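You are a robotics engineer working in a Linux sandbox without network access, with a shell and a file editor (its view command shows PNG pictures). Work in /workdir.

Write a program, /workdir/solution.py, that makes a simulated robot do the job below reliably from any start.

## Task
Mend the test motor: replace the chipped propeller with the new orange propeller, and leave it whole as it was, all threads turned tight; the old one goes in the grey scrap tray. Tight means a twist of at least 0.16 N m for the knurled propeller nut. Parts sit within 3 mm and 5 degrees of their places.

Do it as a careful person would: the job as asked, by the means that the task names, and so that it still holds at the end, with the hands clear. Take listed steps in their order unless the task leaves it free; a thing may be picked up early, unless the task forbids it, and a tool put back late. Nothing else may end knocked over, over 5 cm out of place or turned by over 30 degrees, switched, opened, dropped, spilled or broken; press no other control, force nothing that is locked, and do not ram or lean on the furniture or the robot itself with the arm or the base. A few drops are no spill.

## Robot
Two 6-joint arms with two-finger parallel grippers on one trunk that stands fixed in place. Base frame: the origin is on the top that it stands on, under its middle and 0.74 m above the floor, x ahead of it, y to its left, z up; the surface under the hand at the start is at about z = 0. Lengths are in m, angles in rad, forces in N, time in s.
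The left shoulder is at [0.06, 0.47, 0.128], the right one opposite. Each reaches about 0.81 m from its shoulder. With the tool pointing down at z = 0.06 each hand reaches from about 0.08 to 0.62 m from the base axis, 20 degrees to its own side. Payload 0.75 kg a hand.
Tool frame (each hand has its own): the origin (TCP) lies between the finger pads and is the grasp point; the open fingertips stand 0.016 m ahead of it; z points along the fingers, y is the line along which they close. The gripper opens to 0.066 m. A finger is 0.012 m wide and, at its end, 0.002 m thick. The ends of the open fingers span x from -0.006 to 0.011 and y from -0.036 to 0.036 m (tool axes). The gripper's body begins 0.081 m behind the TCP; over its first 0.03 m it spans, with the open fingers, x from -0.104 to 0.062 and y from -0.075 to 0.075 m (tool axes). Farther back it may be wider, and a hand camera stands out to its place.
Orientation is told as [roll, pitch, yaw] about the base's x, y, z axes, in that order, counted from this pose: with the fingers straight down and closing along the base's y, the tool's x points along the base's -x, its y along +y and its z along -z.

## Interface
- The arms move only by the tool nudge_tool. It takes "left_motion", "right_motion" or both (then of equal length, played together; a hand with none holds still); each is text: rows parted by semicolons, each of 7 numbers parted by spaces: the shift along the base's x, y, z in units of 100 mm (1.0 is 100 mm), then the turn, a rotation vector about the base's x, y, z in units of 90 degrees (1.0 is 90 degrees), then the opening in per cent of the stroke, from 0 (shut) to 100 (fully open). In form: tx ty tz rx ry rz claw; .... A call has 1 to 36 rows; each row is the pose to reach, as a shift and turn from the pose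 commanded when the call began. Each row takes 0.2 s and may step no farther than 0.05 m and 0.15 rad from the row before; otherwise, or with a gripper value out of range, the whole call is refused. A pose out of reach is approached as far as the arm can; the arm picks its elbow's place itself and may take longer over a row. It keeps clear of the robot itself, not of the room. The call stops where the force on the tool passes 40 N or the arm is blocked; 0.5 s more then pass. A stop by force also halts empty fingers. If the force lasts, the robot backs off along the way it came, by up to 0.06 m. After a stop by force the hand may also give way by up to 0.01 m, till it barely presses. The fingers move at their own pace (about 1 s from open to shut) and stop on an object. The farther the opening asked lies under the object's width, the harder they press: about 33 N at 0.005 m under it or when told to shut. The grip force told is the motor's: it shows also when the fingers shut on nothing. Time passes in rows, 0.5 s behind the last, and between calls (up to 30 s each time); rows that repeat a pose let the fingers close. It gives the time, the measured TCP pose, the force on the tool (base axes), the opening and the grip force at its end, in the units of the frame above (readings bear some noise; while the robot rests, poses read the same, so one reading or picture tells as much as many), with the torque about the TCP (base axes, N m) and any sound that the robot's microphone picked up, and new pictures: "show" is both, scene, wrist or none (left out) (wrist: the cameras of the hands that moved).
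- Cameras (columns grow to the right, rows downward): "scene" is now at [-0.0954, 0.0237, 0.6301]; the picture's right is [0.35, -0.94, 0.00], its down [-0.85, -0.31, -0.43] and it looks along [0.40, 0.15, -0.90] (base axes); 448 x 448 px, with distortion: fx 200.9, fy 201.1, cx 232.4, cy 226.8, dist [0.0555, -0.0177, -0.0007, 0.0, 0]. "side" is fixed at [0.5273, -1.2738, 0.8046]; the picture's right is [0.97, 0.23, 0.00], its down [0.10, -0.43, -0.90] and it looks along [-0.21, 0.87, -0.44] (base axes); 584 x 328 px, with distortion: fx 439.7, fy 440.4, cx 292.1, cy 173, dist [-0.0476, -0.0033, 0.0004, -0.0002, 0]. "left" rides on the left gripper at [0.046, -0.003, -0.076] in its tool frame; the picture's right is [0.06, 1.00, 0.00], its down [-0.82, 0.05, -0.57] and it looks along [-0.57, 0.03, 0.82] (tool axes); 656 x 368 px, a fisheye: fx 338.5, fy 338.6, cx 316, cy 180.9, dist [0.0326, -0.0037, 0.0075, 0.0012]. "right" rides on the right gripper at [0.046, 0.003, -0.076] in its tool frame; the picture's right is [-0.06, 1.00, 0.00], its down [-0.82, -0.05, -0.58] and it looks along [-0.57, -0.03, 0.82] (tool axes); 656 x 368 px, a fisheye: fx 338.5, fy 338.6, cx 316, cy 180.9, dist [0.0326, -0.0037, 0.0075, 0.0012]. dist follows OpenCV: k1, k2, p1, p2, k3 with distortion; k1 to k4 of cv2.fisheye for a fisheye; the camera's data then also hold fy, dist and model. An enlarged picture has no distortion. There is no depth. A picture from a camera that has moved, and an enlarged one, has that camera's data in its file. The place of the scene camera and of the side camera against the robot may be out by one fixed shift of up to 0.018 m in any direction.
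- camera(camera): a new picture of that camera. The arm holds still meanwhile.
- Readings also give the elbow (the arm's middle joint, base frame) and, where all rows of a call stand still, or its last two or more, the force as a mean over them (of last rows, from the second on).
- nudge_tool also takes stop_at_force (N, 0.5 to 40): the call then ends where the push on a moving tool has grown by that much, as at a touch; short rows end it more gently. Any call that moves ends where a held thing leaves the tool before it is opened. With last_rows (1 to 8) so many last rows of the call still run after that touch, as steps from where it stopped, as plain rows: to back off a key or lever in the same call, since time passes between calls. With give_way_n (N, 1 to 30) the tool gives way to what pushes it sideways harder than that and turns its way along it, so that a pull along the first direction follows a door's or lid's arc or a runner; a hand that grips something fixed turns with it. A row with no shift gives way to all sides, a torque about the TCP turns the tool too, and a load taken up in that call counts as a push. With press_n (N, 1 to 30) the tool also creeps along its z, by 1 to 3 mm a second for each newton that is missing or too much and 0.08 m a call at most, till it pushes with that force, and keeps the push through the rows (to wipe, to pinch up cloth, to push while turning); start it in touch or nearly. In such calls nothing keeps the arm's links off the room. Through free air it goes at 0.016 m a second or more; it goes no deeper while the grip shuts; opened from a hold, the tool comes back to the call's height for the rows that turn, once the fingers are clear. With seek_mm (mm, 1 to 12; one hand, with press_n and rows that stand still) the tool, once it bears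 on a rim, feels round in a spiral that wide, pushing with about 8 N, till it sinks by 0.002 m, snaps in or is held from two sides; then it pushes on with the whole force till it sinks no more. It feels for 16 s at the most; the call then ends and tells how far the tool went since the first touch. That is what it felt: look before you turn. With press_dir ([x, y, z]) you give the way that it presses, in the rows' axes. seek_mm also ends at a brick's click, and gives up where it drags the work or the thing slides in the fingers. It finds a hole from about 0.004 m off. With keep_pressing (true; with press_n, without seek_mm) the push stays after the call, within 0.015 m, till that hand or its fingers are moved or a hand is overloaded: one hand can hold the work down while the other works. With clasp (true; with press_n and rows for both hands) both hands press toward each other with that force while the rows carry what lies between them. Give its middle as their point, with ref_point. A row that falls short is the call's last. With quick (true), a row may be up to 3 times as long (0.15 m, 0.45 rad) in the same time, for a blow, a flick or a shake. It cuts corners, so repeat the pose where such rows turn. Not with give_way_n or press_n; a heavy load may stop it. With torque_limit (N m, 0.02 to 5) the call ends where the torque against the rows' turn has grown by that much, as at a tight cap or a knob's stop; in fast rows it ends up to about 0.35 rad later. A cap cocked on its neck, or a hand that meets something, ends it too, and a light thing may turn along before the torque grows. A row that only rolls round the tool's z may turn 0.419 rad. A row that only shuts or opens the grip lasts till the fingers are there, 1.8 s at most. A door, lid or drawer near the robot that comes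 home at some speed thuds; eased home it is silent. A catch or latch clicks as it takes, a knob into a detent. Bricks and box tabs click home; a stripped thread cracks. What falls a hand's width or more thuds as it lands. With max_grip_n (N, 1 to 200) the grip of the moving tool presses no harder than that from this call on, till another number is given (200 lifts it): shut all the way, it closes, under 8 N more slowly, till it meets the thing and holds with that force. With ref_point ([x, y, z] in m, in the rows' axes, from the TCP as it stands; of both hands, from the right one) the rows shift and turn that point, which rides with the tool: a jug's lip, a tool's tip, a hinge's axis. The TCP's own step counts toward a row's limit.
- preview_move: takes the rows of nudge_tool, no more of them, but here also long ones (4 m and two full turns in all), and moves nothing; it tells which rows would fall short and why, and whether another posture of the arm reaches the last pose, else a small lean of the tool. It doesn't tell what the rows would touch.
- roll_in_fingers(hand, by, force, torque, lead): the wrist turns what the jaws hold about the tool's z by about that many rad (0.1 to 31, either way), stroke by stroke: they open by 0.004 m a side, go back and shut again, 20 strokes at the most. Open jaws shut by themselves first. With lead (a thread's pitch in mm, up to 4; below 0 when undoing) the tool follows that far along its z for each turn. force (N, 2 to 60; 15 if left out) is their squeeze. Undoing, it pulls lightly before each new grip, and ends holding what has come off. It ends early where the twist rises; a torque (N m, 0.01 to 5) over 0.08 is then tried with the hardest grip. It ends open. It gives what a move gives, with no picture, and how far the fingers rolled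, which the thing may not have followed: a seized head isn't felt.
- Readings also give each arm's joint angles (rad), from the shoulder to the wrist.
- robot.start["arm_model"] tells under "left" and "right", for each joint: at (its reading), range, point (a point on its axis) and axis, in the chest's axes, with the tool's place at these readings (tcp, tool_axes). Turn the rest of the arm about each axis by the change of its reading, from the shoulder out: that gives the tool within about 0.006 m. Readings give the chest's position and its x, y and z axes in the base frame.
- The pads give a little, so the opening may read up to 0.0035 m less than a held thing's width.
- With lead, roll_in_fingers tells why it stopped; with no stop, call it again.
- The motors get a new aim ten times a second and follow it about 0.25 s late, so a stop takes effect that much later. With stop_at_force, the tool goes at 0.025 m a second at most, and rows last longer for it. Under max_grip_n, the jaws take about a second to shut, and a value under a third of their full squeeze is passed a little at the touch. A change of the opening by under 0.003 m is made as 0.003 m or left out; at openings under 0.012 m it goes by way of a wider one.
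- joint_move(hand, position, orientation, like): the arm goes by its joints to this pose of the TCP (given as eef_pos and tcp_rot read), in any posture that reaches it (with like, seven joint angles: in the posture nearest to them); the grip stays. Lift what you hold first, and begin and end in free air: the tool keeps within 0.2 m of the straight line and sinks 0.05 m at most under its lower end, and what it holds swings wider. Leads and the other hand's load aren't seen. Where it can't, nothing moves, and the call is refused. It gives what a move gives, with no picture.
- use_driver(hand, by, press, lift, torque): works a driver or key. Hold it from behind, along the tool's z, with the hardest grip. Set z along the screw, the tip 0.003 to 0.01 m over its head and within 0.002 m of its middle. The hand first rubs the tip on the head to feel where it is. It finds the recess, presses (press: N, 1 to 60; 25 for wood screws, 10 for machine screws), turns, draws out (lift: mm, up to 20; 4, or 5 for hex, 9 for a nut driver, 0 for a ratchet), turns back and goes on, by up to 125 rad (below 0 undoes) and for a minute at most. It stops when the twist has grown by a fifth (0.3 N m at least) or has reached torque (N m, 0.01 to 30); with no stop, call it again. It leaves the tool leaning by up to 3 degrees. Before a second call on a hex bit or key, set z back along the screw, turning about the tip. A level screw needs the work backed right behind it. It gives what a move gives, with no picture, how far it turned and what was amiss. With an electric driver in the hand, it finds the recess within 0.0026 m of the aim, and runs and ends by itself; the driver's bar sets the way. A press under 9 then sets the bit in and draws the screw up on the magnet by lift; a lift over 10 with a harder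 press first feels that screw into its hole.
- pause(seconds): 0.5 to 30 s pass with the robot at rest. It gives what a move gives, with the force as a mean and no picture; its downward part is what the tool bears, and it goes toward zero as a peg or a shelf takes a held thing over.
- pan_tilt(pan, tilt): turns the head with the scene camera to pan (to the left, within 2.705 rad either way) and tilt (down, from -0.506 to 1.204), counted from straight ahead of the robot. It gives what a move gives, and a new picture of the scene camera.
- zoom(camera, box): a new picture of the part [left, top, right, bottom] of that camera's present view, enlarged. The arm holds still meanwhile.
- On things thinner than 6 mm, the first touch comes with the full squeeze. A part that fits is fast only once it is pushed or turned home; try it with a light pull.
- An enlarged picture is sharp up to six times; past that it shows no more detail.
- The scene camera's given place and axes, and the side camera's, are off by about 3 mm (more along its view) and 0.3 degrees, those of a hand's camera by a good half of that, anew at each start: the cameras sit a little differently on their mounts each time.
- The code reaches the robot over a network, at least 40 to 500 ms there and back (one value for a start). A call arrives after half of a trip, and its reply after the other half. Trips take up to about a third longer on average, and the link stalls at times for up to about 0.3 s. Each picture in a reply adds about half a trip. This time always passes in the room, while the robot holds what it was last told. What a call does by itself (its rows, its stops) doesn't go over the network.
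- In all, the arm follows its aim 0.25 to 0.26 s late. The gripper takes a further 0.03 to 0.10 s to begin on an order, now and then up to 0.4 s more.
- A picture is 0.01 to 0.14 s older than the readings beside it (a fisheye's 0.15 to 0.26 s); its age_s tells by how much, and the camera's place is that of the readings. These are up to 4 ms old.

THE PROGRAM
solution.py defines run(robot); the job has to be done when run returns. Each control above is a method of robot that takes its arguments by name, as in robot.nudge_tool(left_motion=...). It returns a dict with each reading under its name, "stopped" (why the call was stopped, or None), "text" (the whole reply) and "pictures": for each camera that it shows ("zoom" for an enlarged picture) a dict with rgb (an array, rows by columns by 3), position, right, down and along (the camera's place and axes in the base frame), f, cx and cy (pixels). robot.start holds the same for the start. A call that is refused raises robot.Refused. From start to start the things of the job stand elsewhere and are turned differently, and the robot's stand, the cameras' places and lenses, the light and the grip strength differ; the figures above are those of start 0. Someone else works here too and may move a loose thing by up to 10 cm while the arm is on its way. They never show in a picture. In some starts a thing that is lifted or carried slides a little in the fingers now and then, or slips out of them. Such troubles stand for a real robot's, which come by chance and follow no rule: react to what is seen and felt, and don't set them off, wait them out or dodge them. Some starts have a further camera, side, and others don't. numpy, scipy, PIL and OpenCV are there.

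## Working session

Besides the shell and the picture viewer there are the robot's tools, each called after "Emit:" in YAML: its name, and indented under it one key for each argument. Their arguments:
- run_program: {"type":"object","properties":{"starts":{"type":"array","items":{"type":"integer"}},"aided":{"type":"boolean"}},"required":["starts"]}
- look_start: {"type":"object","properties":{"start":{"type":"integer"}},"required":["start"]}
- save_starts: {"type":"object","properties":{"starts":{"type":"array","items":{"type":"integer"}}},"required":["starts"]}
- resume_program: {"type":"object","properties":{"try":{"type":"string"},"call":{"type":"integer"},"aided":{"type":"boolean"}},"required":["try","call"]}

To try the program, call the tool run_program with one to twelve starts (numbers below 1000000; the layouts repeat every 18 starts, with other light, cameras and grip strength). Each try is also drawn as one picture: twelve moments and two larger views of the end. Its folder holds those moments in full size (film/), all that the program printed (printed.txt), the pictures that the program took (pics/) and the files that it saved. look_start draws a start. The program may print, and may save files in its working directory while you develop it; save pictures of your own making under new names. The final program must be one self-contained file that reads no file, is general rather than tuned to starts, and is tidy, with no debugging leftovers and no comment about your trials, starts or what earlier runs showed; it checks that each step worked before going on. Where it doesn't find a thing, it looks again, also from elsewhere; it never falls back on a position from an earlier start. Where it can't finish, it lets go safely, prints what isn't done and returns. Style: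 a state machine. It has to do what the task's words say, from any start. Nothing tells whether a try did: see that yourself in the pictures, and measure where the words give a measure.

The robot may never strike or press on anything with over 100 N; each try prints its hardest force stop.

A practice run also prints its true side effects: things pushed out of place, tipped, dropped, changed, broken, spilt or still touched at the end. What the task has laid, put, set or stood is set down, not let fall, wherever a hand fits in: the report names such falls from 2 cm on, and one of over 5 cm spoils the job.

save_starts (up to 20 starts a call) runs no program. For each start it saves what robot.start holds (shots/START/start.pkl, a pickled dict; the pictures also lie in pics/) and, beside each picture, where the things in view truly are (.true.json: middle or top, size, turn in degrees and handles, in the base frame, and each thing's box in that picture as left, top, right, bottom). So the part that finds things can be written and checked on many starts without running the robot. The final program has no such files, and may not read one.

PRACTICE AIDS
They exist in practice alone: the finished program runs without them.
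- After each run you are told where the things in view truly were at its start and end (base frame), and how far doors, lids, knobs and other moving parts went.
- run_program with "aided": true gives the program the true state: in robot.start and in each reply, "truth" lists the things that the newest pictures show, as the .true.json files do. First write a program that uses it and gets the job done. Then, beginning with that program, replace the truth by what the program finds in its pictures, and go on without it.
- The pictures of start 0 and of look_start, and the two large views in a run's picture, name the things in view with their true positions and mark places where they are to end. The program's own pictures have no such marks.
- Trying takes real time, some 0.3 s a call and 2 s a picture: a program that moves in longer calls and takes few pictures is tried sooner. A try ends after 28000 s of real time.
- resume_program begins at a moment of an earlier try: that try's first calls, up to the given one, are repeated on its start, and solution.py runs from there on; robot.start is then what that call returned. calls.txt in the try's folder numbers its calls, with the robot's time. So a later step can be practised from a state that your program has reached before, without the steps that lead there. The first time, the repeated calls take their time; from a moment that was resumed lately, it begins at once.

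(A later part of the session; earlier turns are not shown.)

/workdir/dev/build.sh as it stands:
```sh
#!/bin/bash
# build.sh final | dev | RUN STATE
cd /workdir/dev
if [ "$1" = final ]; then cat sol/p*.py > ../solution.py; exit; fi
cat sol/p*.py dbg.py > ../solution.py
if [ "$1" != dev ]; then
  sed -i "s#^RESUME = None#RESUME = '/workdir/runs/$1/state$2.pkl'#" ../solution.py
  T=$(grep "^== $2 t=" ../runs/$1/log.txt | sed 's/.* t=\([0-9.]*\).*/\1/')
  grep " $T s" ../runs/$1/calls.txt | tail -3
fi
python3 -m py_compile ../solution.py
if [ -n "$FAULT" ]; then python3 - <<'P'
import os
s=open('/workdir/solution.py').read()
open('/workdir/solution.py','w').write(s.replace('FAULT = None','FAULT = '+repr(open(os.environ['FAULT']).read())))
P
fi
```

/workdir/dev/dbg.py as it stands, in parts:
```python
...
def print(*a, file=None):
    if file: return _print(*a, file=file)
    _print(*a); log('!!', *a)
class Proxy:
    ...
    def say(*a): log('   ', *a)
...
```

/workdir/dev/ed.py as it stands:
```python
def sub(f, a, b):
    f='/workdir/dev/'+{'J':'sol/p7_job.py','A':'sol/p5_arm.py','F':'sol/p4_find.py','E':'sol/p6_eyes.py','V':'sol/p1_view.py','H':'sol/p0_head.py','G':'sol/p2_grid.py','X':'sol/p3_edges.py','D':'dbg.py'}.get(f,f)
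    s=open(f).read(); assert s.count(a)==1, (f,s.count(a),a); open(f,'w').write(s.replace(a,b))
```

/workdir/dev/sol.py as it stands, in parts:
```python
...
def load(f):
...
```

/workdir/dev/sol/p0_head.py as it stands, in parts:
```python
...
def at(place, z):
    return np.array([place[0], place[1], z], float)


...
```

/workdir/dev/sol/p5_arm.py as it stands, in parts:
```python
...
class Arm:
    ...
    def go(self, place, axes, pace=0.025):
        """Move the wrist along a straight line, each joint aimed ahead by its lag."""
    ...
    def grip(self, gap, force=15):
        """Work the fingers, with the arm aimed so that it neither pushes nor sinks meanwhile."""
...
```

```bash
cd /workdir/dev; cat sol/p0_head.py sol/p5_arm.py sol/p6_eyes.py
```

```text
"""Replace the chipped propeller of the test motor, with the left arm.

The grid of the cutting mat tells where the hand's camera truly is, so all places
are kept in the frame of that grid.  Lengths are in m, angles in rad, forces in N.
"""
import math
from collections import Counter
from dataclasses import dataclass
from enum import Enum, auto

import cv2
import numpy as np
from scipy.spatial.transform import Rotation

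UP = np.array([0.0, 0.0, 1.0])
FINGERS_DOWN = np.diag([-1.0, 1.0, -1.0])


class Trouble(Exception):
    """A step did not work out."""


# ---------------------------------------------------------------- geometry

def turn_by(vector):
    return Rotation.from_rotvec(vector).as_matrix()


def turn_of(matrix):
    return Rotation.from_matrix(matrix).as_rotvec()


def tool_axes(yaw, pitch=0.0):
    """The hand's camera looks toward yaw; pitch swings the fingertips that way, about their closing line."""
    return turn_by(yaw * UP) @ turn_by([0, -pitch, 0]) @ FINGERS_DOWN


def yaw_of(axes):
    return math.atan2(-axes[0, 1], axes[1, 1])


def pitch_of(axes):
    return math.atan2(-axes[2, 0], -axes[2, 2])


def heading(yaw):
    return np.array([math.cos(yaw), math.sin(yaw), 0.0])


def bearing(vector):
    return math.atan2(vector[1], vector[0])


def nearest(angle, to=0.0, period=2 * math.pi):
    return to + (angle - to + period / 2) % period - period / 2


def at(place, z):
    return np.array([place[0], place[1], z], float)


def apart(a, b):
    return math.hypot(a[0] - b[0], a[1] - b[1])


def box_gap(points, place, yaw, box):
    """How far the nearest point is from a level box (half length, half width, bottom, top); below zero inside."""
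    half_length, half_width, bottom, top = box
    local = (points - at(place, place[2] + (bottom + top) / 2)) @ turn_by(yaw * UP)
    beyond = np.abs(local) - [half_length, half_width, (top - bottom) / 2]
    return float(np.min(np.linalg.norm(np.maximum(beyond, 0), axis=1) + np.minimum(beyond.max(1), 0)))


def robust_fit(residuals, scale, prior, start=None):
    """Least squares that shrugs off outliers; the unknowns are drawn toward zero by their prior."""
    pull = 1 / np.asarray(prior, float) ** 2
    x = np.zeros(len(pull)) if start is None else np.array(start, float)
    for k in range(8):
        r = residuals(x)
        slope = np.column_stack([(residuals(x + 1e-5 * e) - r) / 1e-5 for e in np.eye(len(x))])
        weight = 1 / (1 + (r / (scale * max(1.0, 4 / (1 + k)))) ** 2) ** 2 / scale ** 2
        weighted = (slope * weight[:, None]).T
        x -= np.linalg.solve(weighted @ slope + np.diag(pull), weighted @ r + pull * x)
    return x, residuals(x)


# ---------------------------------------------------------------- the arm

JOINTS = [0, 1, 3, 4, 5, 6]
SHOULDER, ELBOW, ROLL = 1, 2, 5
ROLL_RANGE = 3.03
FULL_GAP = 0.066
STRETCH = 0.585          # the wrist's distance from the shoulder up to which the arm steers well
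HAND_LENGTH = 0.2        # from the wrist to the TCP


class Arm:
    """An arm steered by its joints, so that their sag and friction can be made up for.

    place and axes are the tool's true pose: the reading with the error that the camera last showed.
    """

    def __init__(self, robot, side):
        self.robot, self.side = robot, side
        model = robot.start["arm_model"][side]
        chest, frame = np.array(robot.start["chest position"]), np.array(robot.start["chest axes"]).T
        self.pivots = chest + np.array(model["point"])[JOINTS] @ frame.T
        self.hinges = np.array(model["axis"])[JOINTS] @ frame.T
        self.hinges /= np.linalg.norm(self.hinges, axis=1, keepdims=True)
        self.rest, self.ranges = np.array(model["at"])[JOINTS], np.array(model["range"])[JOINTS].T
        self.rest_place = chest + frame @ model["tcp"]
        self.rest_axes = Rotation.from_matrix(frame @ np.array(model["tool_axes"]).T).as_matrix()
        self.shoulder = self.pivots[SHOULDER]
        self.place_error, self.axes_error = np.zeros(3), np.eye(3)
        self.learnt_lag = np.zeros((2, 6))
        self.opening, self.heard = 100, ""
        self.least_width = -1.0              # under this the fingers have lost what they carry
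        self.note(robot.start)
        self.aim = None

    def note(self, reply):
        def read(name):
            return np.array(reply[f"{self.side}_{name}"], float)

        self.read_place = read("eef_pos")
        self.read_axes = Rotation.from_euler("xyz", read("tcp_rot")).as_matrix() @ FINGERS_DOWN
        self.joints = self.solve(self.read_place, self.read_axes, read("joint angles")[JOINTS])
        self.force, self.twist = read("force"), float(read("wrist_torque")[2])
        self.width, self.still = float(read("gripper_width")), False
        self.heard += str(reply.get("heard") or "")

    def come_to_rest(self):
        """Pictures are older than their readings, so they are taken only once the arm has stood for a while."""
        if not self.still:
            self.note(self.robot.pause(seconds=0.5))
            self.still = True

    @property
    def place(self):
        return self.read_place + self.place_error

    @property
    def axes(self):
        return self.axes_error @ self.read_axes

    def forward(self, joints):
        """The tool's place and axes, and their slopes, at these joint angles."""
        axes, shift, pivots, hinges = np.eye(3), np.zeros(3), [], []
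        for pivot, hinge, change in zip(self.pivots, self.hinges, joints - self.rest):
            pivots.append(axes @ pivot + shift)
            hinges.append(axes @ hinge)
            turn = turn_by(hinge * change)
            shift, axes = shift + axes @ (pivot - turn @ pivot), axes @ turn
        place = axes @ self.rest_place + shift
        return place, axes @ self.rest_axes, np.hstack([np.cross(hinges, place - np.array(pivots)), hinges]).T

    def solve(self, place, axes, joints):
        joints = joints.copy()
        for _ in range(40):
            here, facing, slopes = self.forward(joints)
            error = np.r_[place - here, turn_of(axes @ facing.T)]
            if np.abs(error).max() < 1e-6:
                break
            step = np.linalg.solve(slopes.T @ slopes + 1e-6 * np.eye(6), slopes.T @ error)
            joints += step * min(1.0, 0.2 / np.abs(step).max())
        return joints

    def posture(self, place, axes):
        """Joint angles that put the tool truly at this pose."""
        seed = self.joints.copy()
        seed[0] = -bearing(place - self.shoulder)
        seed[ROLL] = nearest(yaw_of(axes) + seed[0])
        return self.solve(place - self.place_error, self.axes_error.T @ axes, seed)

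    def stretch(self, place, axes):
        """How far the wrist is from the shoulder at this pose."""
        wrist = place - self.place_error - HAND_LENGTH * self.axes_error.T @ axes[:, 2]
        return float(np.linalg.norm(wrist - self.shoulder))

    def reaching(self, place, yaw, pitch=0.0, about=None, limit=STRETCH):
        """The tool's axes, with as little outward lean (about a level line) as brings the place within reach."""
        across = bearing(place - self.shoulder) - math.pi / 2
        hinge = heading(across if about is None else nearest(about, across, math.pi))
        for lean in np.arange(0, 0.7, 0.005):
            axes = turn_by(lean * hinge) @ tool_axes(yaw, pitch)
            if self.stretch(place, axes) < limit:
                return axes
        raise Trouble("a place is out of reach")

    def can_take(self, place, axes):
        """Whether a pose lies well within the arm's reach and the ranges of its joints."""
        if self.stretch(place, axes) > STRETCH:
            return False
        joints = self.posture(place, axes)
        return bool(np.all((joints > self.ranges[0] + 0.12) & (joints < self.ranges[1] - 0.12)))

    def roll_for(self, place, yaw):
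        """The last joint's angle at which the tool has this yaw."""
        return nearest(yaw - bearing(place - self.shoulder))

    def lags(self, joints):
        """How far each joint's aim leads it when it moves backward (first row) or forward."""
        far = apart(self.forward(joints)[0], self.shoulder) - 0.26
        sag = np.array([-0.7, -11 - 60 * far, -7.5, 0, 1.5, 0]) / 1000
        friction = np.array([2.9, 14 + 25 * far, 8.5, 2.5, 5, 3]) / 1000
        return np.array([sag - friction, sag + friction]) + self.learnt_lag

    def send(self, rows, **options):
        """Play rows of shift, turn and opening; gives why they were stopped, if they were."""
        text = ";".join(" ".join(f"{x:.6f}" for x in (*shift * 10, *turn / (math.pi / 2), opening))
                        for shift, turn, opening in rows)
        try:
            reply = self.robot.nudge_tool(**{f"{self.side}_motion": text}, **options)
        except self.robot.Refused as refusal:
            self.aim = None
            raise Trouble(f"a move was refused ({refusal})")
        self.note(reply)
        if reply["stopped"]:
            self.aim = None
        return reply["stopped"]

    def take_aim(self):
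        """Make the commanded pose known again: a move by the joints to where the arm already is."""
        self.aim = self.joints + self.lags(self.joints).mean(0)
        place, axes, _ = self.forward(self.aim)
        try:
            self.note(self.robot.joint_move(
                hand=self.side, position=place.tolist(), like=np.insert(self.aim, 2, 0).tolist(),
                orientation=Rotation.from_matrix(axes @ FINGERS_DOWN).as_euler("xyz").tolist()))
        except self.robot.Refused:
            self.aim = self.joints.copy()

    def follow(self, aims, openings=None, **options):
        """Aim the joints at these angles in turn, with rows between them where a step is too long."""
        if self.aim is None:
            self.take_aim()
        steps = []
        for before, aim, opening in zip([self.aim] + aims, aims, openings or [self.opening] * len(aims)):
            motion = self.forward((before + aim) / 2)[2] @ (aim - before)
            count = math.ceil(max(np.linalg.norm(motion[:3]) / 0.045, np.linalg.norm(motion[3:]) / 0.14, 1))
            steps += [(before + (aim - before) * k / count, opening) for k in range(1, count + 1)]
        for first in range(0, len(steps), 22):
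            place, axes, _ = self.forward(self.aim)
            poses = [(*self.forward(aim)[:2], opening) for aim, opening in steps[first:first + 22]]
            self.aim = steps[first + len(poses) - 1][0]
            stopped = self.send([(p - place, turn_of(a @ axes.T), opening) for p, a, opening in poses], **options)
            if stopped:
                raise Trouble(f"a move was stopped ({stopped})")
            if self.width < self.least_width:
                self.least_width = -1.0
                raise Trouble("it is no longer in the fingers")

    def sparing(self, move):
        """The same small move with the stiffest joints left still, where others can stand in."""
        slopes = self.forward(self.joints)[2] * np.array([5, 5, 1, 0.15, 0.15, 0.15])[:, None]
        free = np.ones(6, bool)
        for joint, least in ((SHOULDER, 0.004), (ELBOW, 0.002)):
            if abs(move[joint]) < least:
                free[joint] = False
                move[free] += np.linalg.lstsq(slopes[:, free], slopes[:, joint] * move[joint], rcond=None)[0]
                move[joint] = 0
        return np.where(np.abs(move) < np.array([0.0005, 0, 0, 0.0015, 0.0015, 0.004]), 0, move)

    def go(self, place, axes, pace=0.025):
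        """Move the wrist along a straight line, each joint aimed ahead by its lag."""
        if self.aim is None:
            self.take_aim()
        start, goal = self.joints, self.posture(place, axes)
        if abs(goal[ROLL]) > ROLL_RANGE:
            raise Trouble("the wrist cannot turn that far")
        move, path = goal - start, []
        (here, facing, _), (there, to_face, _) = self.forward(start), self.forward(goal)
        turn = abs(move[ROLL] - move[0]) + np.linalg.norm(to_face[:, 2] - facing[:, 2])
        count = math.ceil(max(np.linalg.norm(there - here) / pace, turn / 0.11, 1))
        for t in np.arange(1, count + 1) / count:
            between = self.forward(start + t * move)[1]
            wrist = (1 - t) * (here - HAND_LENGTH * facing[:, 2]) + t * (there - HAND_LENGTH * to_face[:, 2])
            path.append(self.solve(wrist + HAND_LENGTH * between[:, 2], between, start + t * move))
        if count == 1:
            path = [start + self.sparing(move)]
        aims, lag = [], self.aim - start
        for before, joints in zip([start] + path, path):
            lags, way = self.lags(joints), np.sign(np.round(joints - before, 4))
            resting = 0.8 * np.clip(lag, *lags) + 0.2 * lags.mean(0)
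            lag = np.where(way == 0, resting, np.where(way > 0, lags[1], lags[0]))
            aims.append(joints + lag)
        self.follow(aims)
        missed = np.clip(path[-1] - self.joints, -0.006, 0.006) * (0.45 if count == 1 else 0.2)
        self.learnt_lag = np.clip(self.learnt_lag + np.array([way < 0, way > 0]) * missed, -0.015, 0.015)

    def settle(self, place, axes, within=0.0005, height=0.001, tries=8):
        """Move till the tool is that near to a pose."""
        for _ in range(tries):
            if (apart(place, self.place) < within and abs(place[2] - self.place[2]) < height
                    and np.linalg.norm(turn_of(axes @ self.axes.T)) < 0.012 + 5 * within):
                return
            self.go(place, axes, pace=0.01)

    def slide(self, place, axes, step=0.003):
        """Go up or down in short, steered steps; gives False where something is in the way."""
        way, learnt, stalls = np.sign(place[2] - self.place[2]), self.learnt_lag.copy(), 0
        for _ in range(40):
            height = self.place[2]
            left = (place[2] - height) * way
            if left < 0.0007:
                return True
            self.go(at(place, height + way * min(step, left)), axes)
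            resistance = -way * self.force[2]
            stalls = stalls + 1 if resistance > 11 and (self.place[2] - height) * way < 0.4 * min(step, left) else 0
            if stalls > 1 or resistance > 22:
                break
        self.learnt_lag = learnt
        return False

    def press(self, force, until):
        """Push down harder and harder, up to a force, till that sound is heard; then draw back."""
        depth, stopped = 0.0, None
        while not stopped and until not in self.heard and self.force[2] < force and depth < 0.06:
            step = 0.002 if self.force[2] < 15 else 0.0012
            depth, stopped = depth + step, self.send([(-step * UP, np.zeros(3), self.opening)])
        self.send([((depth + 0.012) * k / 4 * UP, np.zeros(3), self.opening) for k in range(1, 5)])
        self.aim = None

    def grip(self, gap, force=15):
        """Work the fingers, with the arm aimed so that it neither pushes nor sinks meanwhile."""
        if self.aim is None:
            self.take_aim()
        lags, before = self.lags(self.joints), self.opening
        aim = self.joints + np.clip(self.aim - self.joints, *(0.3 * lags + 0.7 * lags.mean(0)))
        self.opening, self.least_width = min(100.0, 100 * gap / FULL_GAP), -1.0
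        self.follow([aim, aim], [before, self.opening], max_grip_n=force)

    def roll(self, to, pace=0.41, **options):
        """Turn the last joint alone to that angle; gives why it stopped short, if it did."""
        if self.aim is None:
            self.take_aim()
        angle = to - self.aim[ROLL]
        turn, count = self.forward(self.aim)[2][3:, ROLL] * angle, max(1, math.ceil(abs(angle) / pace))
        self.aim = np.r_[self.aim[:ROLL], to]
        return self.send([(np.zeros(3), turn * k / count, self.opening) for k in range(1, count + 1)], **options)


# ---------------------------------------------------------------- looking

BENCH = np.array([0.34, 0.14, 0.0])      # the middle of what the arm can work on
BENCH_HALF = 0.34


class Eyes:
    """The hand's camera and the scene camera, with their pictures put into the grid's frame."""

    def __init__(self, robot, arm):
        self.robot, self.arm = robot, arm
        self.lens = View(robot.start["pictures"][arm.side])
        self.told_mount = arm.axes.T @ (self.lens.place - arm.place)
        self.mount, self.mount_axes, self.mount_fit = self.told_mount, arm.axes.T @ self.lens.axes, 0.0
        self.head, self.head_shift, self.head_turn = None, np.zeros(3), np.eye(3)
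        self.mat = np.array([[-1.0, -1.0], [1.0, 1.0]])
        self.fixed = False
        self.measure_mount(self.lens, arm.place, arm.axes)

    def on_mat(self, x, y):
        return (x > self.mat[0, 0]) & (x < self.mat[1, 0]) & (y > self.mat[0, 1]) & (y < self.mat[1, 1])

    def measure_mount(self, view, place, axes):
        """Learn where the camera sits on the hand from where it shows the open fingers."""
        if self.arm.width > FULL_GAP - 0.0005:
            offset, share = finger_offset(view, place, axes)
            if share > self.mount_fit:
                self.mount, self.mount_fit = self.told_mount - offset, share

    def hand_view(self, picture):
        """A picture of the hand's camera, posed by the arm's known error; and the tool's pose as read."""
        view, arm = View(picture), self.arm
        axes = arm.read_axes if "dist" not in picture else view.axes @ self.mount_axes.T
        place = view.place - axes @ self.told_mount
        if "dist" in picture and self.mount_fit < 0.9:
            self.measure_mount(view, place, axes)
        view.place = place + arm.place_error + arm.axes_error @ axes @ self.mount
        view.axes = arm.axes_error @ view.axes
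        return view, place, axes

    def look(self):
        """A picture from the hand; where it shows the grid, the arm learns its true pose from it."""
        side = self.arm.side
        self.arm.come_to_rest()
        view, place, axes = self.hand_view(self.robot.camera(camera=side)["pictures"][side])
        self.fixed = register(view, self.on_mat)
        if self.fixed:
            true_axes = view.axes @ self.mount_axes.T
            self.arm.axes_error = true_axes @ axes.T
            self.arm.place_error = view.place - true_axes @ self.mount - place
        return view

    def zoom(self, camera, wide, point, half):
        middle = wide.project(point)
        half = np.clip(half * wide.focal[0] / np.linalg.norm(point - wide.place), wide.size[0] / 12, wide.size[1] / 2 - 1)
        middle = np.clip(middle, half, wide.size - half)
        return self.robot.zoom(camera=camera, box=[int(x) for x in (*middle - half, *middle + half)])["pictures"]["zoom"]

    def close_up(self, point, half=0.024):
        """An enlarged picture from the hand."""
        self.arm.come_to_rest()
        self.lens.place, self.lens.axes = self.arm.place + self.arm.axes @ self.mount, self.arm.axes @ self.mount_axes
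        return self.hand_view(self.zoom(self.arm.side, self.lens, point, half))[0]

    def head_view(self, picture):
        view = View(picture)
        view.place, view.axes = view.place + self.head_shift, self.head_turn @ view.axes
        return view

    def turn_head(self, pan, tilt):
        self.head_shift, self.head_turn = np.zeros(3), np.eye(3)
        self.head = View(self.robot.pan_tilt(pan=pan, tilt=tilt)["pictures"]["scene"])

    def overview(self, point=BENCH, half=BENCH_HALF):
        """An enlarged picture from the head."""
        return self.head_view(self.zoom("scene", self.head, point, half))

    def correct_head(self, view, shift, turn):
        """Shift and turn a picture from the head, and all that follow."""
        self.head_shift, self.head_turn = self.head_shift + shift, turn @ self.head_turn
        for each in (view, self.head):
            each.place, each.axes = each.place + shift, turn @ each.axes

    def register_head(self, view):
        place, axes = view.place, view.axes
        found = register(view, self.on_mat)
        shift, turn = view.place - place, view.axes @ axes.T
        view.place, view.axes = place, axes
        self.correct_head(view, shift, turn)
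        return found

    def find_mat(self, view, near):
        """Note the bounds of the mat round a place; gives a plan with the room that is free on it."""
        plan = Plan(view, BENCH, 0.42, 0.003)
        green = (plan.draw(is_green(view.rgb).astype(np.float32)) > 0.5) & plan.seen
        green = cv2.morphologyEx(green.astype(np.uint8), cv2.MORPH_OPEN, np.ones((3, 3), np.uint8))
        labels = cv2.connectedComponents(green, connectivity=4)[1]
        counts = np.bincount(labels[(plan.distance(near) < 0.2) & (green > 0)], minlength=2)
        if counts.max() < 500:
            raise Trouble("the mat does not show")
        mat = labels == counts.argmax()
        self.mat = np.array([[f(plan.x[mat]), f(plan.y[mat])] for f in (np.min, np.max)]) + [[-0.006], [0.006]]
        mat = cv2.morphologyEx((green & self.on_mat(plan.x, plan.y)).astype(np.uint8), cv2.MORPH_CLOSE, np.ones((3, 3), np.uint8))
        plan.room = cv2.distanceTransform(mat, cv2.DIST_L2, 5) * plan.cell
        return plan
```

```bash
cd /workdir/dev; cat dbg.py; cat st.sh ed.py
```

```text
# ================= development wrapper
import pickle, traceback, os
np.set_printoptions(precision=1, suppress=True, linewidth=200)
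RESUME = None
TINT = [0, 0]
FAULT = None
def log(*a):
    with open('log.txt', 'a') as f: print(*a, file=f)
_print = print
def print(*a, file=None):
    if file: return _print(*a, file=file)
    _print(*a); log('!!', *a)
class Proxy:
    def __init__(s, robot):
        s._r = robot; s.start = robot.start; s.Refused = robot.Refused; s.t = robot.start.get('time_s', 0); s.truth = {}; s.n = 0
    def __getattr__(s, k):
        f = getattr(s._r, k)
        def g(**kw):
            r = f(**kw); s.t = r.get('time_s', s.t); s.n += 1
            for o in r.get('truth') or []: s.truth[o['name']] = dict(o, t=s.t)
            for l in r.get('text', '').split('\n'):
                if 'sound' in l.lower() or 'heard' in l.lower(): log('      SOUND', s.t, l, {k: v for k, v in r.items() if 'hear' in k or 'sound' in k})
            if r.get('stopped'): log('      STOP', s.t, k, r['stopped'])
            return r
        return g
def mm(x): return np.round(np.asarray(x, float) * 1000, 1)
def wrap(owner, name, after):
    f = owner[name] if isinstance(owner, dict) else getattr(owner, name)
    def g(*a, **k):
        r = f(*a, **k)
        try: after(r, *a, **k)
        except Exception: traceback.print_exc()
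        return r
    if isinstance(owner, dict): owner[name] = g
    else: setattr(owner, name, g)
def run(robot):
    P = Proxy(robot); G = globals(); G = Job.work.__globals__
    def say(*a): log('   ', *a)
    wrap(Eyes, 'look', lambda r, e: say('look', P.t, e.fixed, mm(e.arm.place_error), np.degrees(turn_of(e.arm.axes_error)), 'tcp', mm(e.arm.place)))
    wrap(G, 'blade_direction', lambda r, *a: say('blades', round(math.degrees(r[0]), 1), round(r[1], 2)))
    wrap(G, 'find_rectangle', lambda r, v, g, sp, h, *a: h is TRAY_HALVES and say('trayshare', round(r[2], 2)))
    wrap(G, 'tint_round', lambda r, *a: TINT.__setitem__(slice(None), r))
    wrap(G, 'likeness', lambda r, *a: say('likeness', round(r, 2)))
    _rest = Arm.come_to_rest
    def come_to_rest(a):
        p, st = a.read_place, a.still; _rest(a)
        if not st and np.abs(a.read_place - p).max() > 0.0004: say('creep', mm(a.read_place - p))
    Arm.come_to_rest = come_to_rest
    import zlib
    def pose(v):
        with open('poses.txt', 'a') as f: f.write(f'{zlib.crc32(np.ascontiguousarray(v.rgb).tobytes())} {P.t} ' + ' '.join(f'{x:.6f}' for x in np.r_[v.place, v.axes.ravel()]) + '\n')
    for nm in ('look', 'close_up', 'overview'): wrap(Eyes, nm, lambda r, *a, **k: pose(r))
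    wrap(G, 'ring_tilt', lambda r, v, rad, m, *a: say('tilt', mm(r[0] - m), round(math.degrees(r[1]), 1)))
    wrap(G, 'ring_on_shaft', lambda r, *a: say('onshaft', mm(r[0]), round(r[1], 2)))
    wrap(G, 'find_ring', lambda r, v, rad, g, *a, **k: len(rad) == 1 and say('tip', mm(r[0][:2]), 'd', mm(r[0] - g)[:2], round(r[1], 2)))
    wrap(Arm, 'press', lambda r, a, *b, **k: say('press', P.t, r, 'tcp', mm(a.place), 'F', a.force, mm(a.width)))
    wrap(G, 'find_plate', lambda r, *a: say('plate', mm(r[0][:2]), round(math.degrees(r[1]), 1), round(r[2], 2)))
    wrap(Part, 'find', lambda r, p, v, g, *a, **k: (k.get('cell') != 0.0006 and a[-1] != 0.0006) and say('find', p.name, mm(r[0]), 'd', mm(r[0] - g), round(r[1], 2)))
    wrap(Part, 'recognise', lambda r, p, v, g, *a, **k: (k.get('cell') != 0.0006 or r[1] > 0.5) and say('recog', p.name, round(r[1], 2), 'tint %.2f %.2f' % tuple(TINT)))
    wrap(Job, 'approach', lambda r, j, p, *a: say('approach', mm(p.place), np.degrees(r)))
    wrap(Job, 'likely_places', lambda r, *a: say('likely', [mm(x) for x in r]))
    wrap(Job, 'see_tray', lambda r, j, *a: say('tray', mm(j.tray[0]), round(math.degrees(j.tray[1]), 1)))
    wrap(Job, 'check_hold', lambda r, j: say('hold', r, mm(j.hold), round(math.degrees(j.hold_skew), 1)))
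    wrap(Job, 'choose_stance', lambda r, j: say('stance', np.degrees(j.stance), 'mount', mm(j.eyes.mount - j.eyes.told_mount), round(j.eyes.mount_fit, 2), 'mat', mm(j.eyes.mat).ravel()))
    wrap(Arm, 'slide', lambda r, a, p, *b, **k: say('slide', P.t, r, mm(p - a.place), 'z', mm(a.place[2]), 'F', a.force))
    wrap(Arm, 'settle', lambda r, a, p, *b, **k: say('settle', P.t, mm(p - a.place)))
    wrap(Arm, 'grip', lambda r, a, g, *b: say('grip', P.t, mm(g), mm(a.width), 'tcp', mm(a.place), 'F', a.force))
    wrap(Arm, 'roll', lambda r, a, to, **k: say('roll', P.t, round(to, 2), round(a.joints[ROLL], 3), 'T', a.twist, 'tcp', mm(a.place), 'F', a.force, mm(a.width)))
    if RESUME:
        job = pickle.load(open(RESUME, 'rb')) if False else None
        job = Job.__new__(Job); job.__dict__ = unpack(pickle.load(open(RESUME, 'rb')), P)
    else:
        job = Job(P)
    step = job.next_step; count = [0]
    if FAULT: exec(FAULT, dict(G, job=job, P=P, say=say))
    def next_step():
        st, part = step(); count[0] += 1
        names = ('stand', 'nut', 'washer', 'spinner', 'propeller')
        log(f'== {count[0]} t={P.t} {st.name} {part.name if part else ""}', ' '.join(f"[{n.split()[0][:5]}{n.split()[-1][:3]} {mm(o['centre'])} {o['yaw']:.0f} {o['tilt']:.0f}]" for n, o in P.truth.items() if any(k in n for k in names) and 'centre' in o))
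        pickle.dump(pack(job), open(f'state{count[0]}.pkl', 'wb'))
        return st, part
    job.next_step = next_step
    try: job.work()
    except SystemExit: pass
def pack(job):
    parts = [k for k, v in job.__dict__.items() if isinstance(v, Part) and k not in ('held', 'lost')]
    def p(v):
        if isinstance(v, Part): return ('PART', [k for k in parts if getattr(job, k) is v][0])
        if isinstance(v, (Arm, Eyes, View, Plan)): return ('OBJ', type(v).__name__, {k: p(x) for k, x in v.__dict__.items() if k not in ('robot', 'arm', 'tone')})
        if isinstance(v, list): return [p(x) for x in v]
        return v
    return {k: p(v) for k, v in job.__dict__.items() if k not in ('robot', 'visits') and k not in parts and not callable(v)}, {k: getattr(job, k).__dict__ for k in parts}
def unpack(data, robot):
    d, ps = data; parts = {}
    for k, v in ps.items(): parts[k] = Part.__new__(Part); parts[k].__dict__ = v
    def u(v):
        if isinstance(v, tuple) and len(v) and isinstance(v[0], str) and v[0] == 'PART': return parts[v[1]]
        if isinstance(v, tuple) and len(v) and isinstance(v[0], str) and v[0] == 'OBJ':
            c = dict(Arm=Arm, Eyes=Eyes, View=View, Plan=Plan)[v[1]]; o = c.__new__(c); o.__dict__ = {k: u(x) for k, x in v[2].items()}
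            if c is View: o.tone = 50 * np.log(o.rgb.astype(np.float32) + 12)
            return o
        if isinstance(v, list): return [u(x) for x in v]
        return v
    d = {k: u(v) for k, v in d.items()}; d.update(parts, robot=robot, visits=Counter())
    d['arm'].robot = d['eyes'].robot = robot; d['eyes'].arm = d['arm']
    return d
#!/bin/bash
# st.sh RUN from to [width]
awk -v a=$2 -v b=$3 '/^== /{n=$2} n>=a && n<=b' /workdir/runs/$1/log.txt | grep -v creep | sed 's/motorsta/ST/; s/orangpro/NEW/; s/whitecon/SP/; s/chipppro/OLD/; s/thickwas/WA/; s/knurlnut/NU/; s/  */ /g' | cut -c1-${4:-230}
def sub(f, a, b):
    f='/workdir/dev/'+{'J':'sol/p7_job.py','A':'sol/p5_arm.py','F':'sol/p4_find.py','E':'sol/p6_eyes.py','V':'sol/p1_view.py','H':'sol/p0_head.py','G':'sol/p2_grid.py','X':'sol/p3_edges.py','D':'dbg.py'}.get(f,f)
    s=open(f).read(); assert s.count(a)==1, (f,s.count(a),a); open(f,'w').write(s.replace(a,b))
```

```bash
cd /workdir/dev; python3 - <<'E'
from ed import sub
sub('J','if share < 0.35 or orange < 0.4:','if share < 0.3 or orange < 0.4:')
E
cat > f_drop.py <<'E'
import random, time
rnd = random.Random(int(abs(P.start['left_eef_pos'][0]) * 1e6))
_sa = job.set_aside
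done = []
def set_aside(part):
    if part is job.nut and not done:
        done.append(1)
        h = rnd.uniform(0.15, 0.185)
        job.arm.go(at(job.arm.place, h), job.arm.axes, pace=0.015)
        say('DROP at', h)
        job.arm.grip(0.03)
        P.pause(seconds=3)
        job.arm.grip(0)
        job.arm.least_width = part.width - 0.004
    return _sa(part)
job.set_aside = set_aside
E
FAULT=/workdir/dev/f_drop.py ./build.sh dev
```

```text
(no output)
```

Emit:
run_program:
  starts: [123]
  aided: true

```text
start 123: the program ran to its end; ended at 901 s after 598 calls; force stops 0; side effects: none; picture: runs/047_start123/film.png
truly, at the start (base frame, m): motor test stand middle [0.382, 0.099, 0.061], turned -67.0 degrees; orange propeller middle [0.33, 0.285, 0.006], turned 151.0 degrees; white spinner cone middle [0.382, 0.099, 0.115], turned -67.0 degrees; chipped propeller middle [0.379, 0.108, 0.083], turned -67.0 degrees; scrap top [0.263, -0.123, 0.004], turned -76.0 degrees; grey scrap tray middle [0.263, -0.123, 0.011], turned -76.0 degrees; yellow supply lead middle [0.316, -0.251, 0.003]; leaflet middle [0.618, 0.097, 0.133], turned -86.0 degrees; yellow plug middle [0.355, -0.29, 0.006], turned -90.0 degrees; white plug middle [0.374, -0.343, 0.006], turned -90.0 degrees; white lead middle [0.279, -0.395, 0.002]
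truly, at the end (base frame, m): motor test stand middle [0.382, 0.099, 0.061], turned -67.0 degrees; orange propeller middle [0.382, 0.099, 0.083], turned -68.0 degrees; white spinner cone middle [0.382, 0.099, 0.115], turned -67.0 degrees; chipped propeller middle [0.274, -0.124, 0.01], turned -164.0 degrees; scrap top [0.263, -0.123, 0.004], turned -76.0 degrees; white lead middle [0.279, -0.395, 0.002]; white plug middle [0.374, -0.447, 0.006], turned -90.0 degrees; red plug middle [0.378, -0.493, 0.006], turned -90.0 degrees; white plug middle [0.374, -0.343, 0.006], turned -90.0 degrees; yellow plug middle [0.355, -0.29, 0.006], turned -90.0 degrees; yellow supply lead middle [0.316, -0.251, 0.003]; purple hard-case pack middle [0.472, -0.625, 0.028], turned -90.0 degrees; grey scrap tray middle [0.263, -0.123, 0.011], turned -76.0 degrees
SET_ASIDE (nut): it is no longer in the fingers
The motor is mended.
```

```bash
cd /workdir; grep "^==\|^!!\|DROP" runs/047_start123/log.txt | sed 's/motorsta/ST/; s/orangpro/NEW/; s/whitecon/SP/; s/chipppro/OLD/; s/thickwas/WA/; s/knurlnut/NU/; s/  */ /g' | cut -c1-260
```

```text
== 1 t=0.0 SURVEY 
== 2 t=19.2 TAKE_OFF spinner [ST [382. 99. 61.] -67 0] [NEW [330. 285. 6.] 151 0] [SP [382. 99. 115.] -67 0] [OLD [379. 108. 83.] -67 0]
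== 3 t=48.8 SET_ASIDE spinner [ST [382. 99. 61.] -67 0] [NEW [330. 285. 6.] 151 0] [SP [382. 98. 153.] -67 0] [OLD [379. 108. 83.] -67 0]
== 4 t=71.9 UNSCREW nut [ST [382. 99. 61.] -67 0] [NEW [330. 285. 6.] 151 0] [SP [275. 219. 24.] -168 0] [OLD [379. 108. 83.] -67 0]
== 5 t=214.0 TAKE_OFF nut [ST [382. 99. 61.] -67 0] [NEW [330. 285. 6.] 151 0] [SP [275. 219. 24.] -168 0] [OLD [379. 108. 83.] -67 0] [NU [382. 98. 112.] 41 0] [WA [382. 99. 93.] -67 0]
== 6 t=244.3 SET_ASIDE nut [ST [382. 99. 61.] -67 0] [NEW [330. 285. 6.] 151 0] [SP [275. 219. 24.] -168 0] [OLD [379. 108. 83.] -67 0] [NU [381. 97. 136.] 38 0] [WA [382. 99. 93.] -67 0]
 DROP at 0.18336480050474285
!! SET_ASIDE (nut): it is no longer in the fingers
== 7 t=262.1 SEARCH nut [ST [382. 99. 61.] -67 0] [NEW [330. 285. 6.] 151 0] [SP [275. 219. 24.] -168 0] [OLD [379. 108. 83.] -67 0] [NU [342. 86. 19.] 37 0] [WA [383. 99. 93.] -67 0]
== 8 t=274.8 TAKE_OFF washer [ST [382. 99. 61.] -67 0] [NEW [330. 285. 6.] 151 0] [SP [275. 219. 24.] -168 0] [OLD [379. 108. 83.] -67 0] [NU [342. 86. 19.] 37 0] [WA [383. 99. 93.] -67 0]
== 9 t=303.7 SET_ASIDE washer [ST [382. 99. 61.] -67 0] [NEW [330. 285. 6.] 151 0] [SP [275. 219. 24.] -168 0] [OLD [379. 108. 83.] -67 0] [NU [342. 86. 19.] 37 0] [WA [380. 97. 132.] -67 0]
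== 10 t=330.9 TAKE_OFF chipped propeller [ST [382. 99. 61.] -67 0] [NEW [330. 285. 6.] 151 0] [SP [275. 219. 24.] -168 0] [OLD [379. 108. 83.] -67 0] [NU [342. 86. 19.] 37 0] [WA [419. 320. 4.] 73 0]
== 11 t=366.7 SCRAP chipped propeller [ST [382. 99. 61.] -67 0] [NEW [330. 285. 6.] 151 0] [SP [275. 219. 24.] -168 0] [OLD [375. 105. 134.] -67 0] [NU [342. 86. 19.] 37 0] [WA [419. 320. 4.] 73 0]
== 12 t=396.7 PICK_UP new propeller [ST [382. 99. 61.] -67 0] [NEW [330. 285. 6.] 151 0] [SP [275. 219. 24.] -168 0] [OLD [ 274. -124. 10.] -164 0] [NU [342. 86. 19.] 37 0] [WA [419. 320. 4.] 73 0]
== 13 t=420.1 PUT_ON new propeller [ST [382. 99. 61.] -67 0] [NEW [330. 284. 172.] 151 0] [SP [275. 219. 24.] -168 0] [OLD [ 274. -124. 10.] -164 0] [NU [342. 86. 19.] 37 0] [WA [419. 320. 4.] 73 0]
== 14 t=458.4 PICK_UP washer [ST [382. 99. 61.] -67 0] [NEW [382. 99. 83.] -67 0] [SP [275. 219. 24.] -168 0] [OLD [ 274. -124. 10.] -164 0] [NU [342. 86. 19.] 37 0] [WA [419. 320. 4.] 73 0]
== 15 t=492.1 PUT_ON washer [ST [382. 99. 61.] -67 0] [NEW [382. 99. 83.] -67 0] [SP [275. 219. 24.] -168 0] [OLD [ 274. -124. 10.] -164 0] [NU [342. 86. 19.] 37 0] [WA [420. 319. 169.] 72 0]
== 16 t=531.7 PICK_UP nut [ST [382. 99. 61.] -67 0] [NEW [382. 99. 83.] -67 0] [SP [275. 219. 24.] -168 0] [OLD [ 274. -124. 10.] -164 0] [NU [342. 86. 19.] 37 0] [WA [383. 98. 93.] -66 0]
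== 17 t=558.0 SET_ASIDE nut [ST [382. 99. 61.] -67 0] [NEW [382. 99. 83.] -67 0] [SP [275. 219. 24.] -168 0] [OLD [ 274. -124. 10.] -164 0] [NU [342. 87. 170.] 37 0] [WA [383. 98. 93.] -66 0]
== 18 t=581.8 PICK_UP nut [ST [382. 99. 61.] -67 0] [NEW [382. 99. 83.] -67 0] [SP [275. 219. 24.] -168 0] [OLD [ 274. -124. 10.] -164 0] [NU [419. 318. 7.] -93 0] [WA [383. 98. 93.] -66 0]
== 19 t=604.0 PUT_ON nut [ST [382. 99. 61.] -67 0] [NEW [382. 99. 83.] -67 0] [SP [275. 219. 24.] -168 0] [OLD [ 274. -124. 10.] -164 0] [NU [419. 318. 172.] -93 0] [WA [383. 98. 93.] -66 0]
== 20 t=644.2 SCREW_ON nut [ST [382. 99. 61.] -67 0] [NEW [382. 99. 83.] -67 0] [SP [275. 219. 24.] -168 0] [OLD [ 274. -124. 10.] -164 0] [NU [382. 99. 112.] 128 0] [WA [383. 98. 93.] -66 0]
== 21 t=789.2 PICK_UP spinner [ST [382. 99. 61.] -67 0] [NEW [382. 100. 83.] -68 0] [SP [275. 219. 24.] -168 0] [OLD [ 274. -124. 10.] -164 0] [NU [382. 99. 104.] 135 0] [WA [382. 98. 93.] -66 0]
== 22 t=822.1 PUT_ON spinner [ST [382. 99. 61.] -67 0] [NEW [382. 100. 83.] -68 0] [SP [274. 220. 190.] -169 0] [OLD [ 274. -124. 10.] -164 0] [NU [382. 99. 104.] 135 0] [WA [382. 98. 93.] -66 0]
== 23 t=859.1 SNAP_ON spinner [ST [382. 99. 61.] -67 0] [NEW [382. 100. 83.] -68 0] [SP [382. 99. 116.] -67 0] [OLD [ 274. -124. 10.] -164 0] [NU [382. 99. 104.] 135 0] [WA [382. 98. 93.] -66 0]
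== 24 t=891.4 INSPECT [ST [382. 99. 61.] -67 0] [NEW [382. 99. 83.] -68 0] [SP [382. 99. 115.] -67 0] [OLD [ 274. -124. 10.] -164 0] [NU [382. 99. 104.] 135 0] [WA [382. 98. 93.] -66 0]
== 25 t=900.8 DONE [ST [382. 99. 61.] -67 0] [NEW [382. 99. 83.] -68 0] [SP [382. 99. 115.] -67 0] [OLD [ 274. -124. 10.] -164 0] [NU [382. 99. 104.] 135 0] [WA [382. 98. 93.] -66 0]
!! The motor is mended.
```

```bash
cd /workdir; grep "^==\|^!!\|DROP" runs/045_start123/log.txt | sed 's/motorsta/ST/; s/orangpro/NEW/; s/whitecon/SP/; s/chipppro/OLD/; s/thickwas/WA/; s/knurlnut/NU/; s/  */ /g' | cut -c1-260 | tail -5; ls runs/045_start123; cd dev; ./build.sh 045_start123 8
```

```text
== 6 t=244.5 SET_ASIDE nut [ST [382. 98. 61.] -67 0] [NEW [330. 285. 6.] 151 0] [SP [274. 218. 24.] 164 0] [OLD [379. 107. 83.] -67 0] [NU [379. 98. 135.] 41 0] [WA [382. 98. 93.] -67 0]
 DROP at 0.18336480050474285
!! SET_ASIDE (nut): it is no longer in the fingers
== 7 t=276.3 SEARCH nut [ST [382. 98. 61.] -67 0] [NEW [330. 285. 6.] 151 0] [SP [274. 218. 24.] 164 0] [OLD [379. 107. 83.] -67 0] [NU [274. 70. 7.] -164 180] [WA [382. 98. 93.] -67 0]
== 8 t=333.7 TAKE_OFF washer [ST [382. 98. 61.] -67 0] [NEW [330. 285. 6.] 151 0] [SP [274. 218. 24.] 164 0] [OLD [379. 107. 83.] -67 0] [NU [274. 70. 7.] -164 180] [WA [382. 98. 93.] -67 0]
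calls.txt
film
film.png
log.txt
pics
poses.txt
printed.txt
solution.py
state1.pkl
state2.pkl
state3.pkl
state4.pkl
state5.pkl
state6.pkl
state7.pkl
state8.pkl
190 333.7 s pause
```

```bash
cd /workdir/dev; python3 - <<'E'
from ed import sub
sub('D',"    d['arm'].robot = d['eyes'].robot = robot;","    d['arm'].__dict__.setdefault('least_width', -1.0)\n    d['arm'].robot = d['eyes'].robot = robot;")
import pickle
d,ps=pickle.load(open('/workdir/runs/045_start123/state8.pkl','rb'))
print(ps['nut']); print(list(d))
E
./build.sh 045_start123 8
```

```text
{'name': 'nut', 'height': 0.014, 'width': 0.026, 'seat': 0.097, 'rings': (0.0043, 0.012), 'tint': (0.007, (0.55, 0), (9, 0.62)), 'squeeze': 200, 'place': array([2.90820252e-01, 6.50082778e-02, 3.98986399e-17]), 'yaw': np.float64(0.0), 'balked': ()}
['arm', 'eyes', 'on_motor', 'wanted', 'nut_state', 'nut_rise', 'turns_undone', 'stand', 'blade_yaw', 'stance', 'plan', 'tray', 'held', 'hold', 'hold_pitch', 'hold_skew', 'lost', 'surveyed', 'awkward', 'scrapped', 'crooked', 'snapped', 'inspected']
190 333.7 s pause
```

Emit:
resume_program:
  try: "045_start123"
  call: 190
  aided: true

```text
start 123: the program ran to its end; ended at 3540 s after 1632 calls; force stops 0; side effects: none; picture: runs/048_start123/film.png
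truly, at the start (base frame, m): motor test stand middle [0.382, 0.099, 0.061], turned -67.0 degrees; orange propeller middle [0.33, 0.285, 0.006], turned 151.0 degrees; white spinner cone middle [0.382, 0.099, 0.115], turned -67.0 degrees; chipped propeller middle [0.379, 0.108, 0.083], turned -67.0 degrees; scrap top [0.263, -0.123, 0.004], turned -76.0 degrees; grey scrap tray middle [0.263, -0.123, 0.011], turned -76.0 degrees; yellow supply lead middle [0.316, -0.251, 0.003]; leaflet middle [0.618, 0.097, 0.133], turned -86.0 degrees; yellow plug middle [0.355, -0.29, 0.006], turned -90.0 degrees; white plug middle [0.374, -0.343, 0.006], turned -90.0 degrees; white lead middle [0.279, -0.395, 0.002]
truly, at the end (base frame, m): motor test stand middle [0.382, 0.097, 0.061], turned -67.0 degrees; orange propeller middle [0.382, 0.097, 0.083], turned 72.0 degrees; thick washer middle [0.382, 0.097, 0.093], turned -101.0 degrees; knurled propeller nut middle [0.381, 0.097, 0.104], turned 136.0 degrees; white spinner cone middle [0.274, 0.218, 0.024], turned 164.0 degrees; chipped propeller middle [0.275, -0.123, 0.01], turned -163.0 degrees; scrap top [0.263, -0.123, 0.004], turned -76.0 degrees; white lead middle [0.279, -0.395, 0.002]; white plug middle [0.374, -0.447, 0.006], turned -90.0 degrees; red plug middle [0.378, -0.493, 0.006], turned -90.0 degrees; white plug middle [0.374, -0.343, 0.006], turned -90.0 degrees; yellow plug middle [0.355, -0.29, 0.006], turned -90.0 degrees; yellow supply lead middle [0.316, -0.251, 0.003]; purple hard-case pack middle [0.472, -0.625, 0.028], turned -90.0 degrees; grey scrap tray middle [0.263, -0.123, 0.011], turned -76.0 degrees
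PUT_ON (nut): it does not go onto the shaft
SCREW_ON (nut): the nut does not come tight
SCREW_ON (nut): the nut does not come tight
SCREW_ON (nut): the nut does not come tight
SCREW_ON (nut): the nut does not come tight
SCREW_ON (nut): the nut does not come tight
SCREW_ON (nut): the nut does not come tight
SCREW_ON (nut): the nut does not come tight
SCREW_ON (nut): the nut does not come tight
SCREW_ON (nut): the nut does not come tight
SCREW_ON (nut): the nut does not come tight
Not done: the spinner is not on the motor; the nut is not tight; the spinner has not snapped home.
```

```bash
cd /workdir; grep "^==\|^!!\|DROP" runs/048_start123/log.txt | sed 's/motorsta/ST/; s/orangpro/NEW/; s/whitecon/SP/; s/chipppro/OLD/; s/thickwas/WA/; s/knurlnut/NU/; s/  */ /g; s/\[SP[^]]*\]//; s/\[OLD[^]]*\]//' | cut -c1-260
```

```text
== 1 t=333.7 TAKE_OFF washer 
== 2 t=366.2 SET_ASIDE washer [ST [382. 98. 61.] -67 0] [NEW [330. 285. 6.] 151 0]  164 0]  -67 0] [WA [381. 97. 134.] -65 0] [NU [274. 70. 7.] -164 180]
== 3 t=395.8 TAKE_OFF chipped propeller [ST [382. 98. 61.] -67 0] [NEW [330. 285. 6.] 151 0]  164 0]  -67 0] [WA [421. 320. 4.] 90 0] [NU [274. 70. 7.] -164 180]
== 4 t=434.9 SCRAP chipped propeller [ST [382. 98. 61.] -67 0] [NEW [330. 285. 6.] 151 0]  164 0]  -66 0] [WA [421. 320. 4.] 90 0] [NU [274. 70. 7.] -164 180]
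== 5 t=466.0 PICK_UP new propeller [ST [382. 98. 61.] -67 0] [NEW [330. 285. 6.] 151 0]  164 0]  -163 0] [WA [421. 320. 4.] 90 0] [NU [274. 70. 7.] -164 180]
== 6 t=490.4 PUT_ON new propeller [ST [382. 98. 61.] -67 0] [NEW [331. 285. 171.] 151 0]  164 0]  -163 0] [WA [421. 320. 4.] 90 0] [NU [274. 70. 7.] -164 180]
== 7 t=530.1 PICK_UP washer [ST [382. 98. 61.] -67 0] [NEW [383. 99. 83.] -67 0]  164 0]  -163 0] [WA [421. 320. 4.] 90 0] [NU [274. 70. 7.] -164 180]
== 8 t=560.0 PUT_ON washer [ST [382. 98. 61.] -67 0] [NEW [383. 99. 83.] -67 0]  164 0]  -163 0] [WA [422. 318. 169.] 88 0] [NU [274. 70. 7.] -164 180]
== 9 t=602.9 PICK_UP nut [ST [382. 98. 61.] -67 0] [NEW [383. 99. 83.] -67 0]  164 0]  -163 0] [WA [383. 98. 93.] -50 0] [NU [274. 70. 7.] -164 180]
== 10 t=636.0 PUT_ON nut [ST [382. 98. 61.] -67 0] [NEW [383. 99. 83.] -67 0]  164 0]  -163 0] [WA [383. 98. 93.] -50 0] [NU [275. 68. 171.] -164 180]
!! PUT_ON (nut): it does not go onto the shaft
== 11 t=686.5 SET_ASIDE nut [ST [382. 98. 61.] -67 0] [NEW [383. 99. 83.] -67 0]  164 0]  -163 0] [WA [383. 98. 93.] -50 0] [NU [383. 101. 171.] 114 180]
== 12 t=713.5 PICK_UP nut [ST [382. 98. 61.] -67 0] [NEW [383. 99. 83.] -67 0]  164 0]  -163 0] [WA [383. 98. 93.] -50 0] [NU [422. 319. 7.] -107 180]
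== 13 t=734.6 PUT_ON nut [ST [382. 98. 61.] -67 0] [NEW [383. 99. 83.] -67 0]  164 0]  -163 0] [WA [383. 98. 93.] -50 0] [NU [423. 319. 170.] -107 180]
== 14 t=787.5 SCREW_ON nut [ST [382. 98. 61.] -67 0] [NEW [383. 99. 83.] -67 0]  164 0]  -163 0] [WA [383. 98. 93.] -50 0] [NU [383. 98. 104.] 125 180]
!! SCREW_ON (nut): the nut does not come tight
== 15 t=1052.8 SCREW_ON nut [ST [382. 98. 61.] -67 0] [NEW [383. 99. 83.] -94 0]  164 0]  -163 0] [WA [383. 98. 93.] 78 0] [NU [382. 98. 104.] -57 180]
!! SCREW_ON (nut): the nut does not come tight
== 16 t=1329.9 SCREW_ON nut [ST [382. 98. 61.] -67 0] [NEW [383. 98. 83.] 172 0]  164 0]  -163 0] [WA [383. 98. 93.] 93 0] [NU [382. 99. 104.] 120 180]
!! SCREW_ON (nut): the nut does not come tight
== 17 t=1612.2 SCREW_ON nut [ST [382. 98. 61.] -67 0] [NEW [383. 98. 83.] 69 0]  164 0]  -163 0] [WA [382. 98. 93.] 5 0] [NU [382. 98. 104.] -51 180]
!! SCREW_ON (nut): the nut does not come tight
== 18 t=1897.2 SCREW_ON nut [ST [382. 98. 61.] -67 0] [NEW [382. 98. 83.] -27 0]  164 0]  -163 0] [WA [382. 98. 93.] -44 0] [NU [382. 98. 104.] 120 180]
!! SCREW_ON (nut): the nut does not come tight
== 19 t=2164.9 SCREW_ON nut [ST [382. 98. 61.] -67 0] [NEW [382. 98. 83.] -55 0]  164 0]  -163 0] [WA [382. 98. 93.] 38 0] [NU [381. 98. 104.] -66 180]
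!! SCREW_ON (nut): the nut does not come tight
== 20 t=2440.0 SCREW_ON nut [ST [382. 98. 61.] -67 0] [NEW [382. 98. 83.] -82 0]  164 0]  -163 0] [WA [381. 98. 93.] -14 0] [NU [382. 97. 104.] 112 180]
!! SCREW_ON (nut): the nut does not come tight
== 21 t=2717.0 SCREW_ON nut [ST [382. 98. 61.] -67 0] [NEW [382. 98. 83.] -155 0]  164 0]  -163 0] [WA [382. 97. 93.] 82 0] [NU [381. 98. 104.] -67 180]
!! SCREW_ON (nut): the nut does not come tight
== 22 t=2981.5 SCREW_ON nut [ST [382. 98. 61.] -67 0] [NEW [382. 98. 83.] 169 0]  164 0]  -163 0] [WA [382. 98. 93.] -137 0] [NU [381. 98. 104.] 114 180]
!! SCREW_ON (nut): the nut does not come tight
== 23 t=3250.7 SCREW_ON nut [ST [382. 98. 61.] -67 0] [NEW [382. 98. 83.] 150 0]  164 0]  -163 0] [WA [382. 97. 93.] 38 0] [NU [381. 97. 104.] -59 180]
!! SCREW_ON (nut): the nut does not come tight
== 24 t=3535.5 SCREW_ON nut [ST [382. 97. 61.] -67 0] [NEW [382. 97. 83.] 72 0]  164 0]  -163 0] [WA [382. 97. 93.] -101 0] [NU [381. 97. 104.] 136 180]
!! Not done: the spinner is not on the motor; the nut is not tight; the spinner has not snapped home.
```

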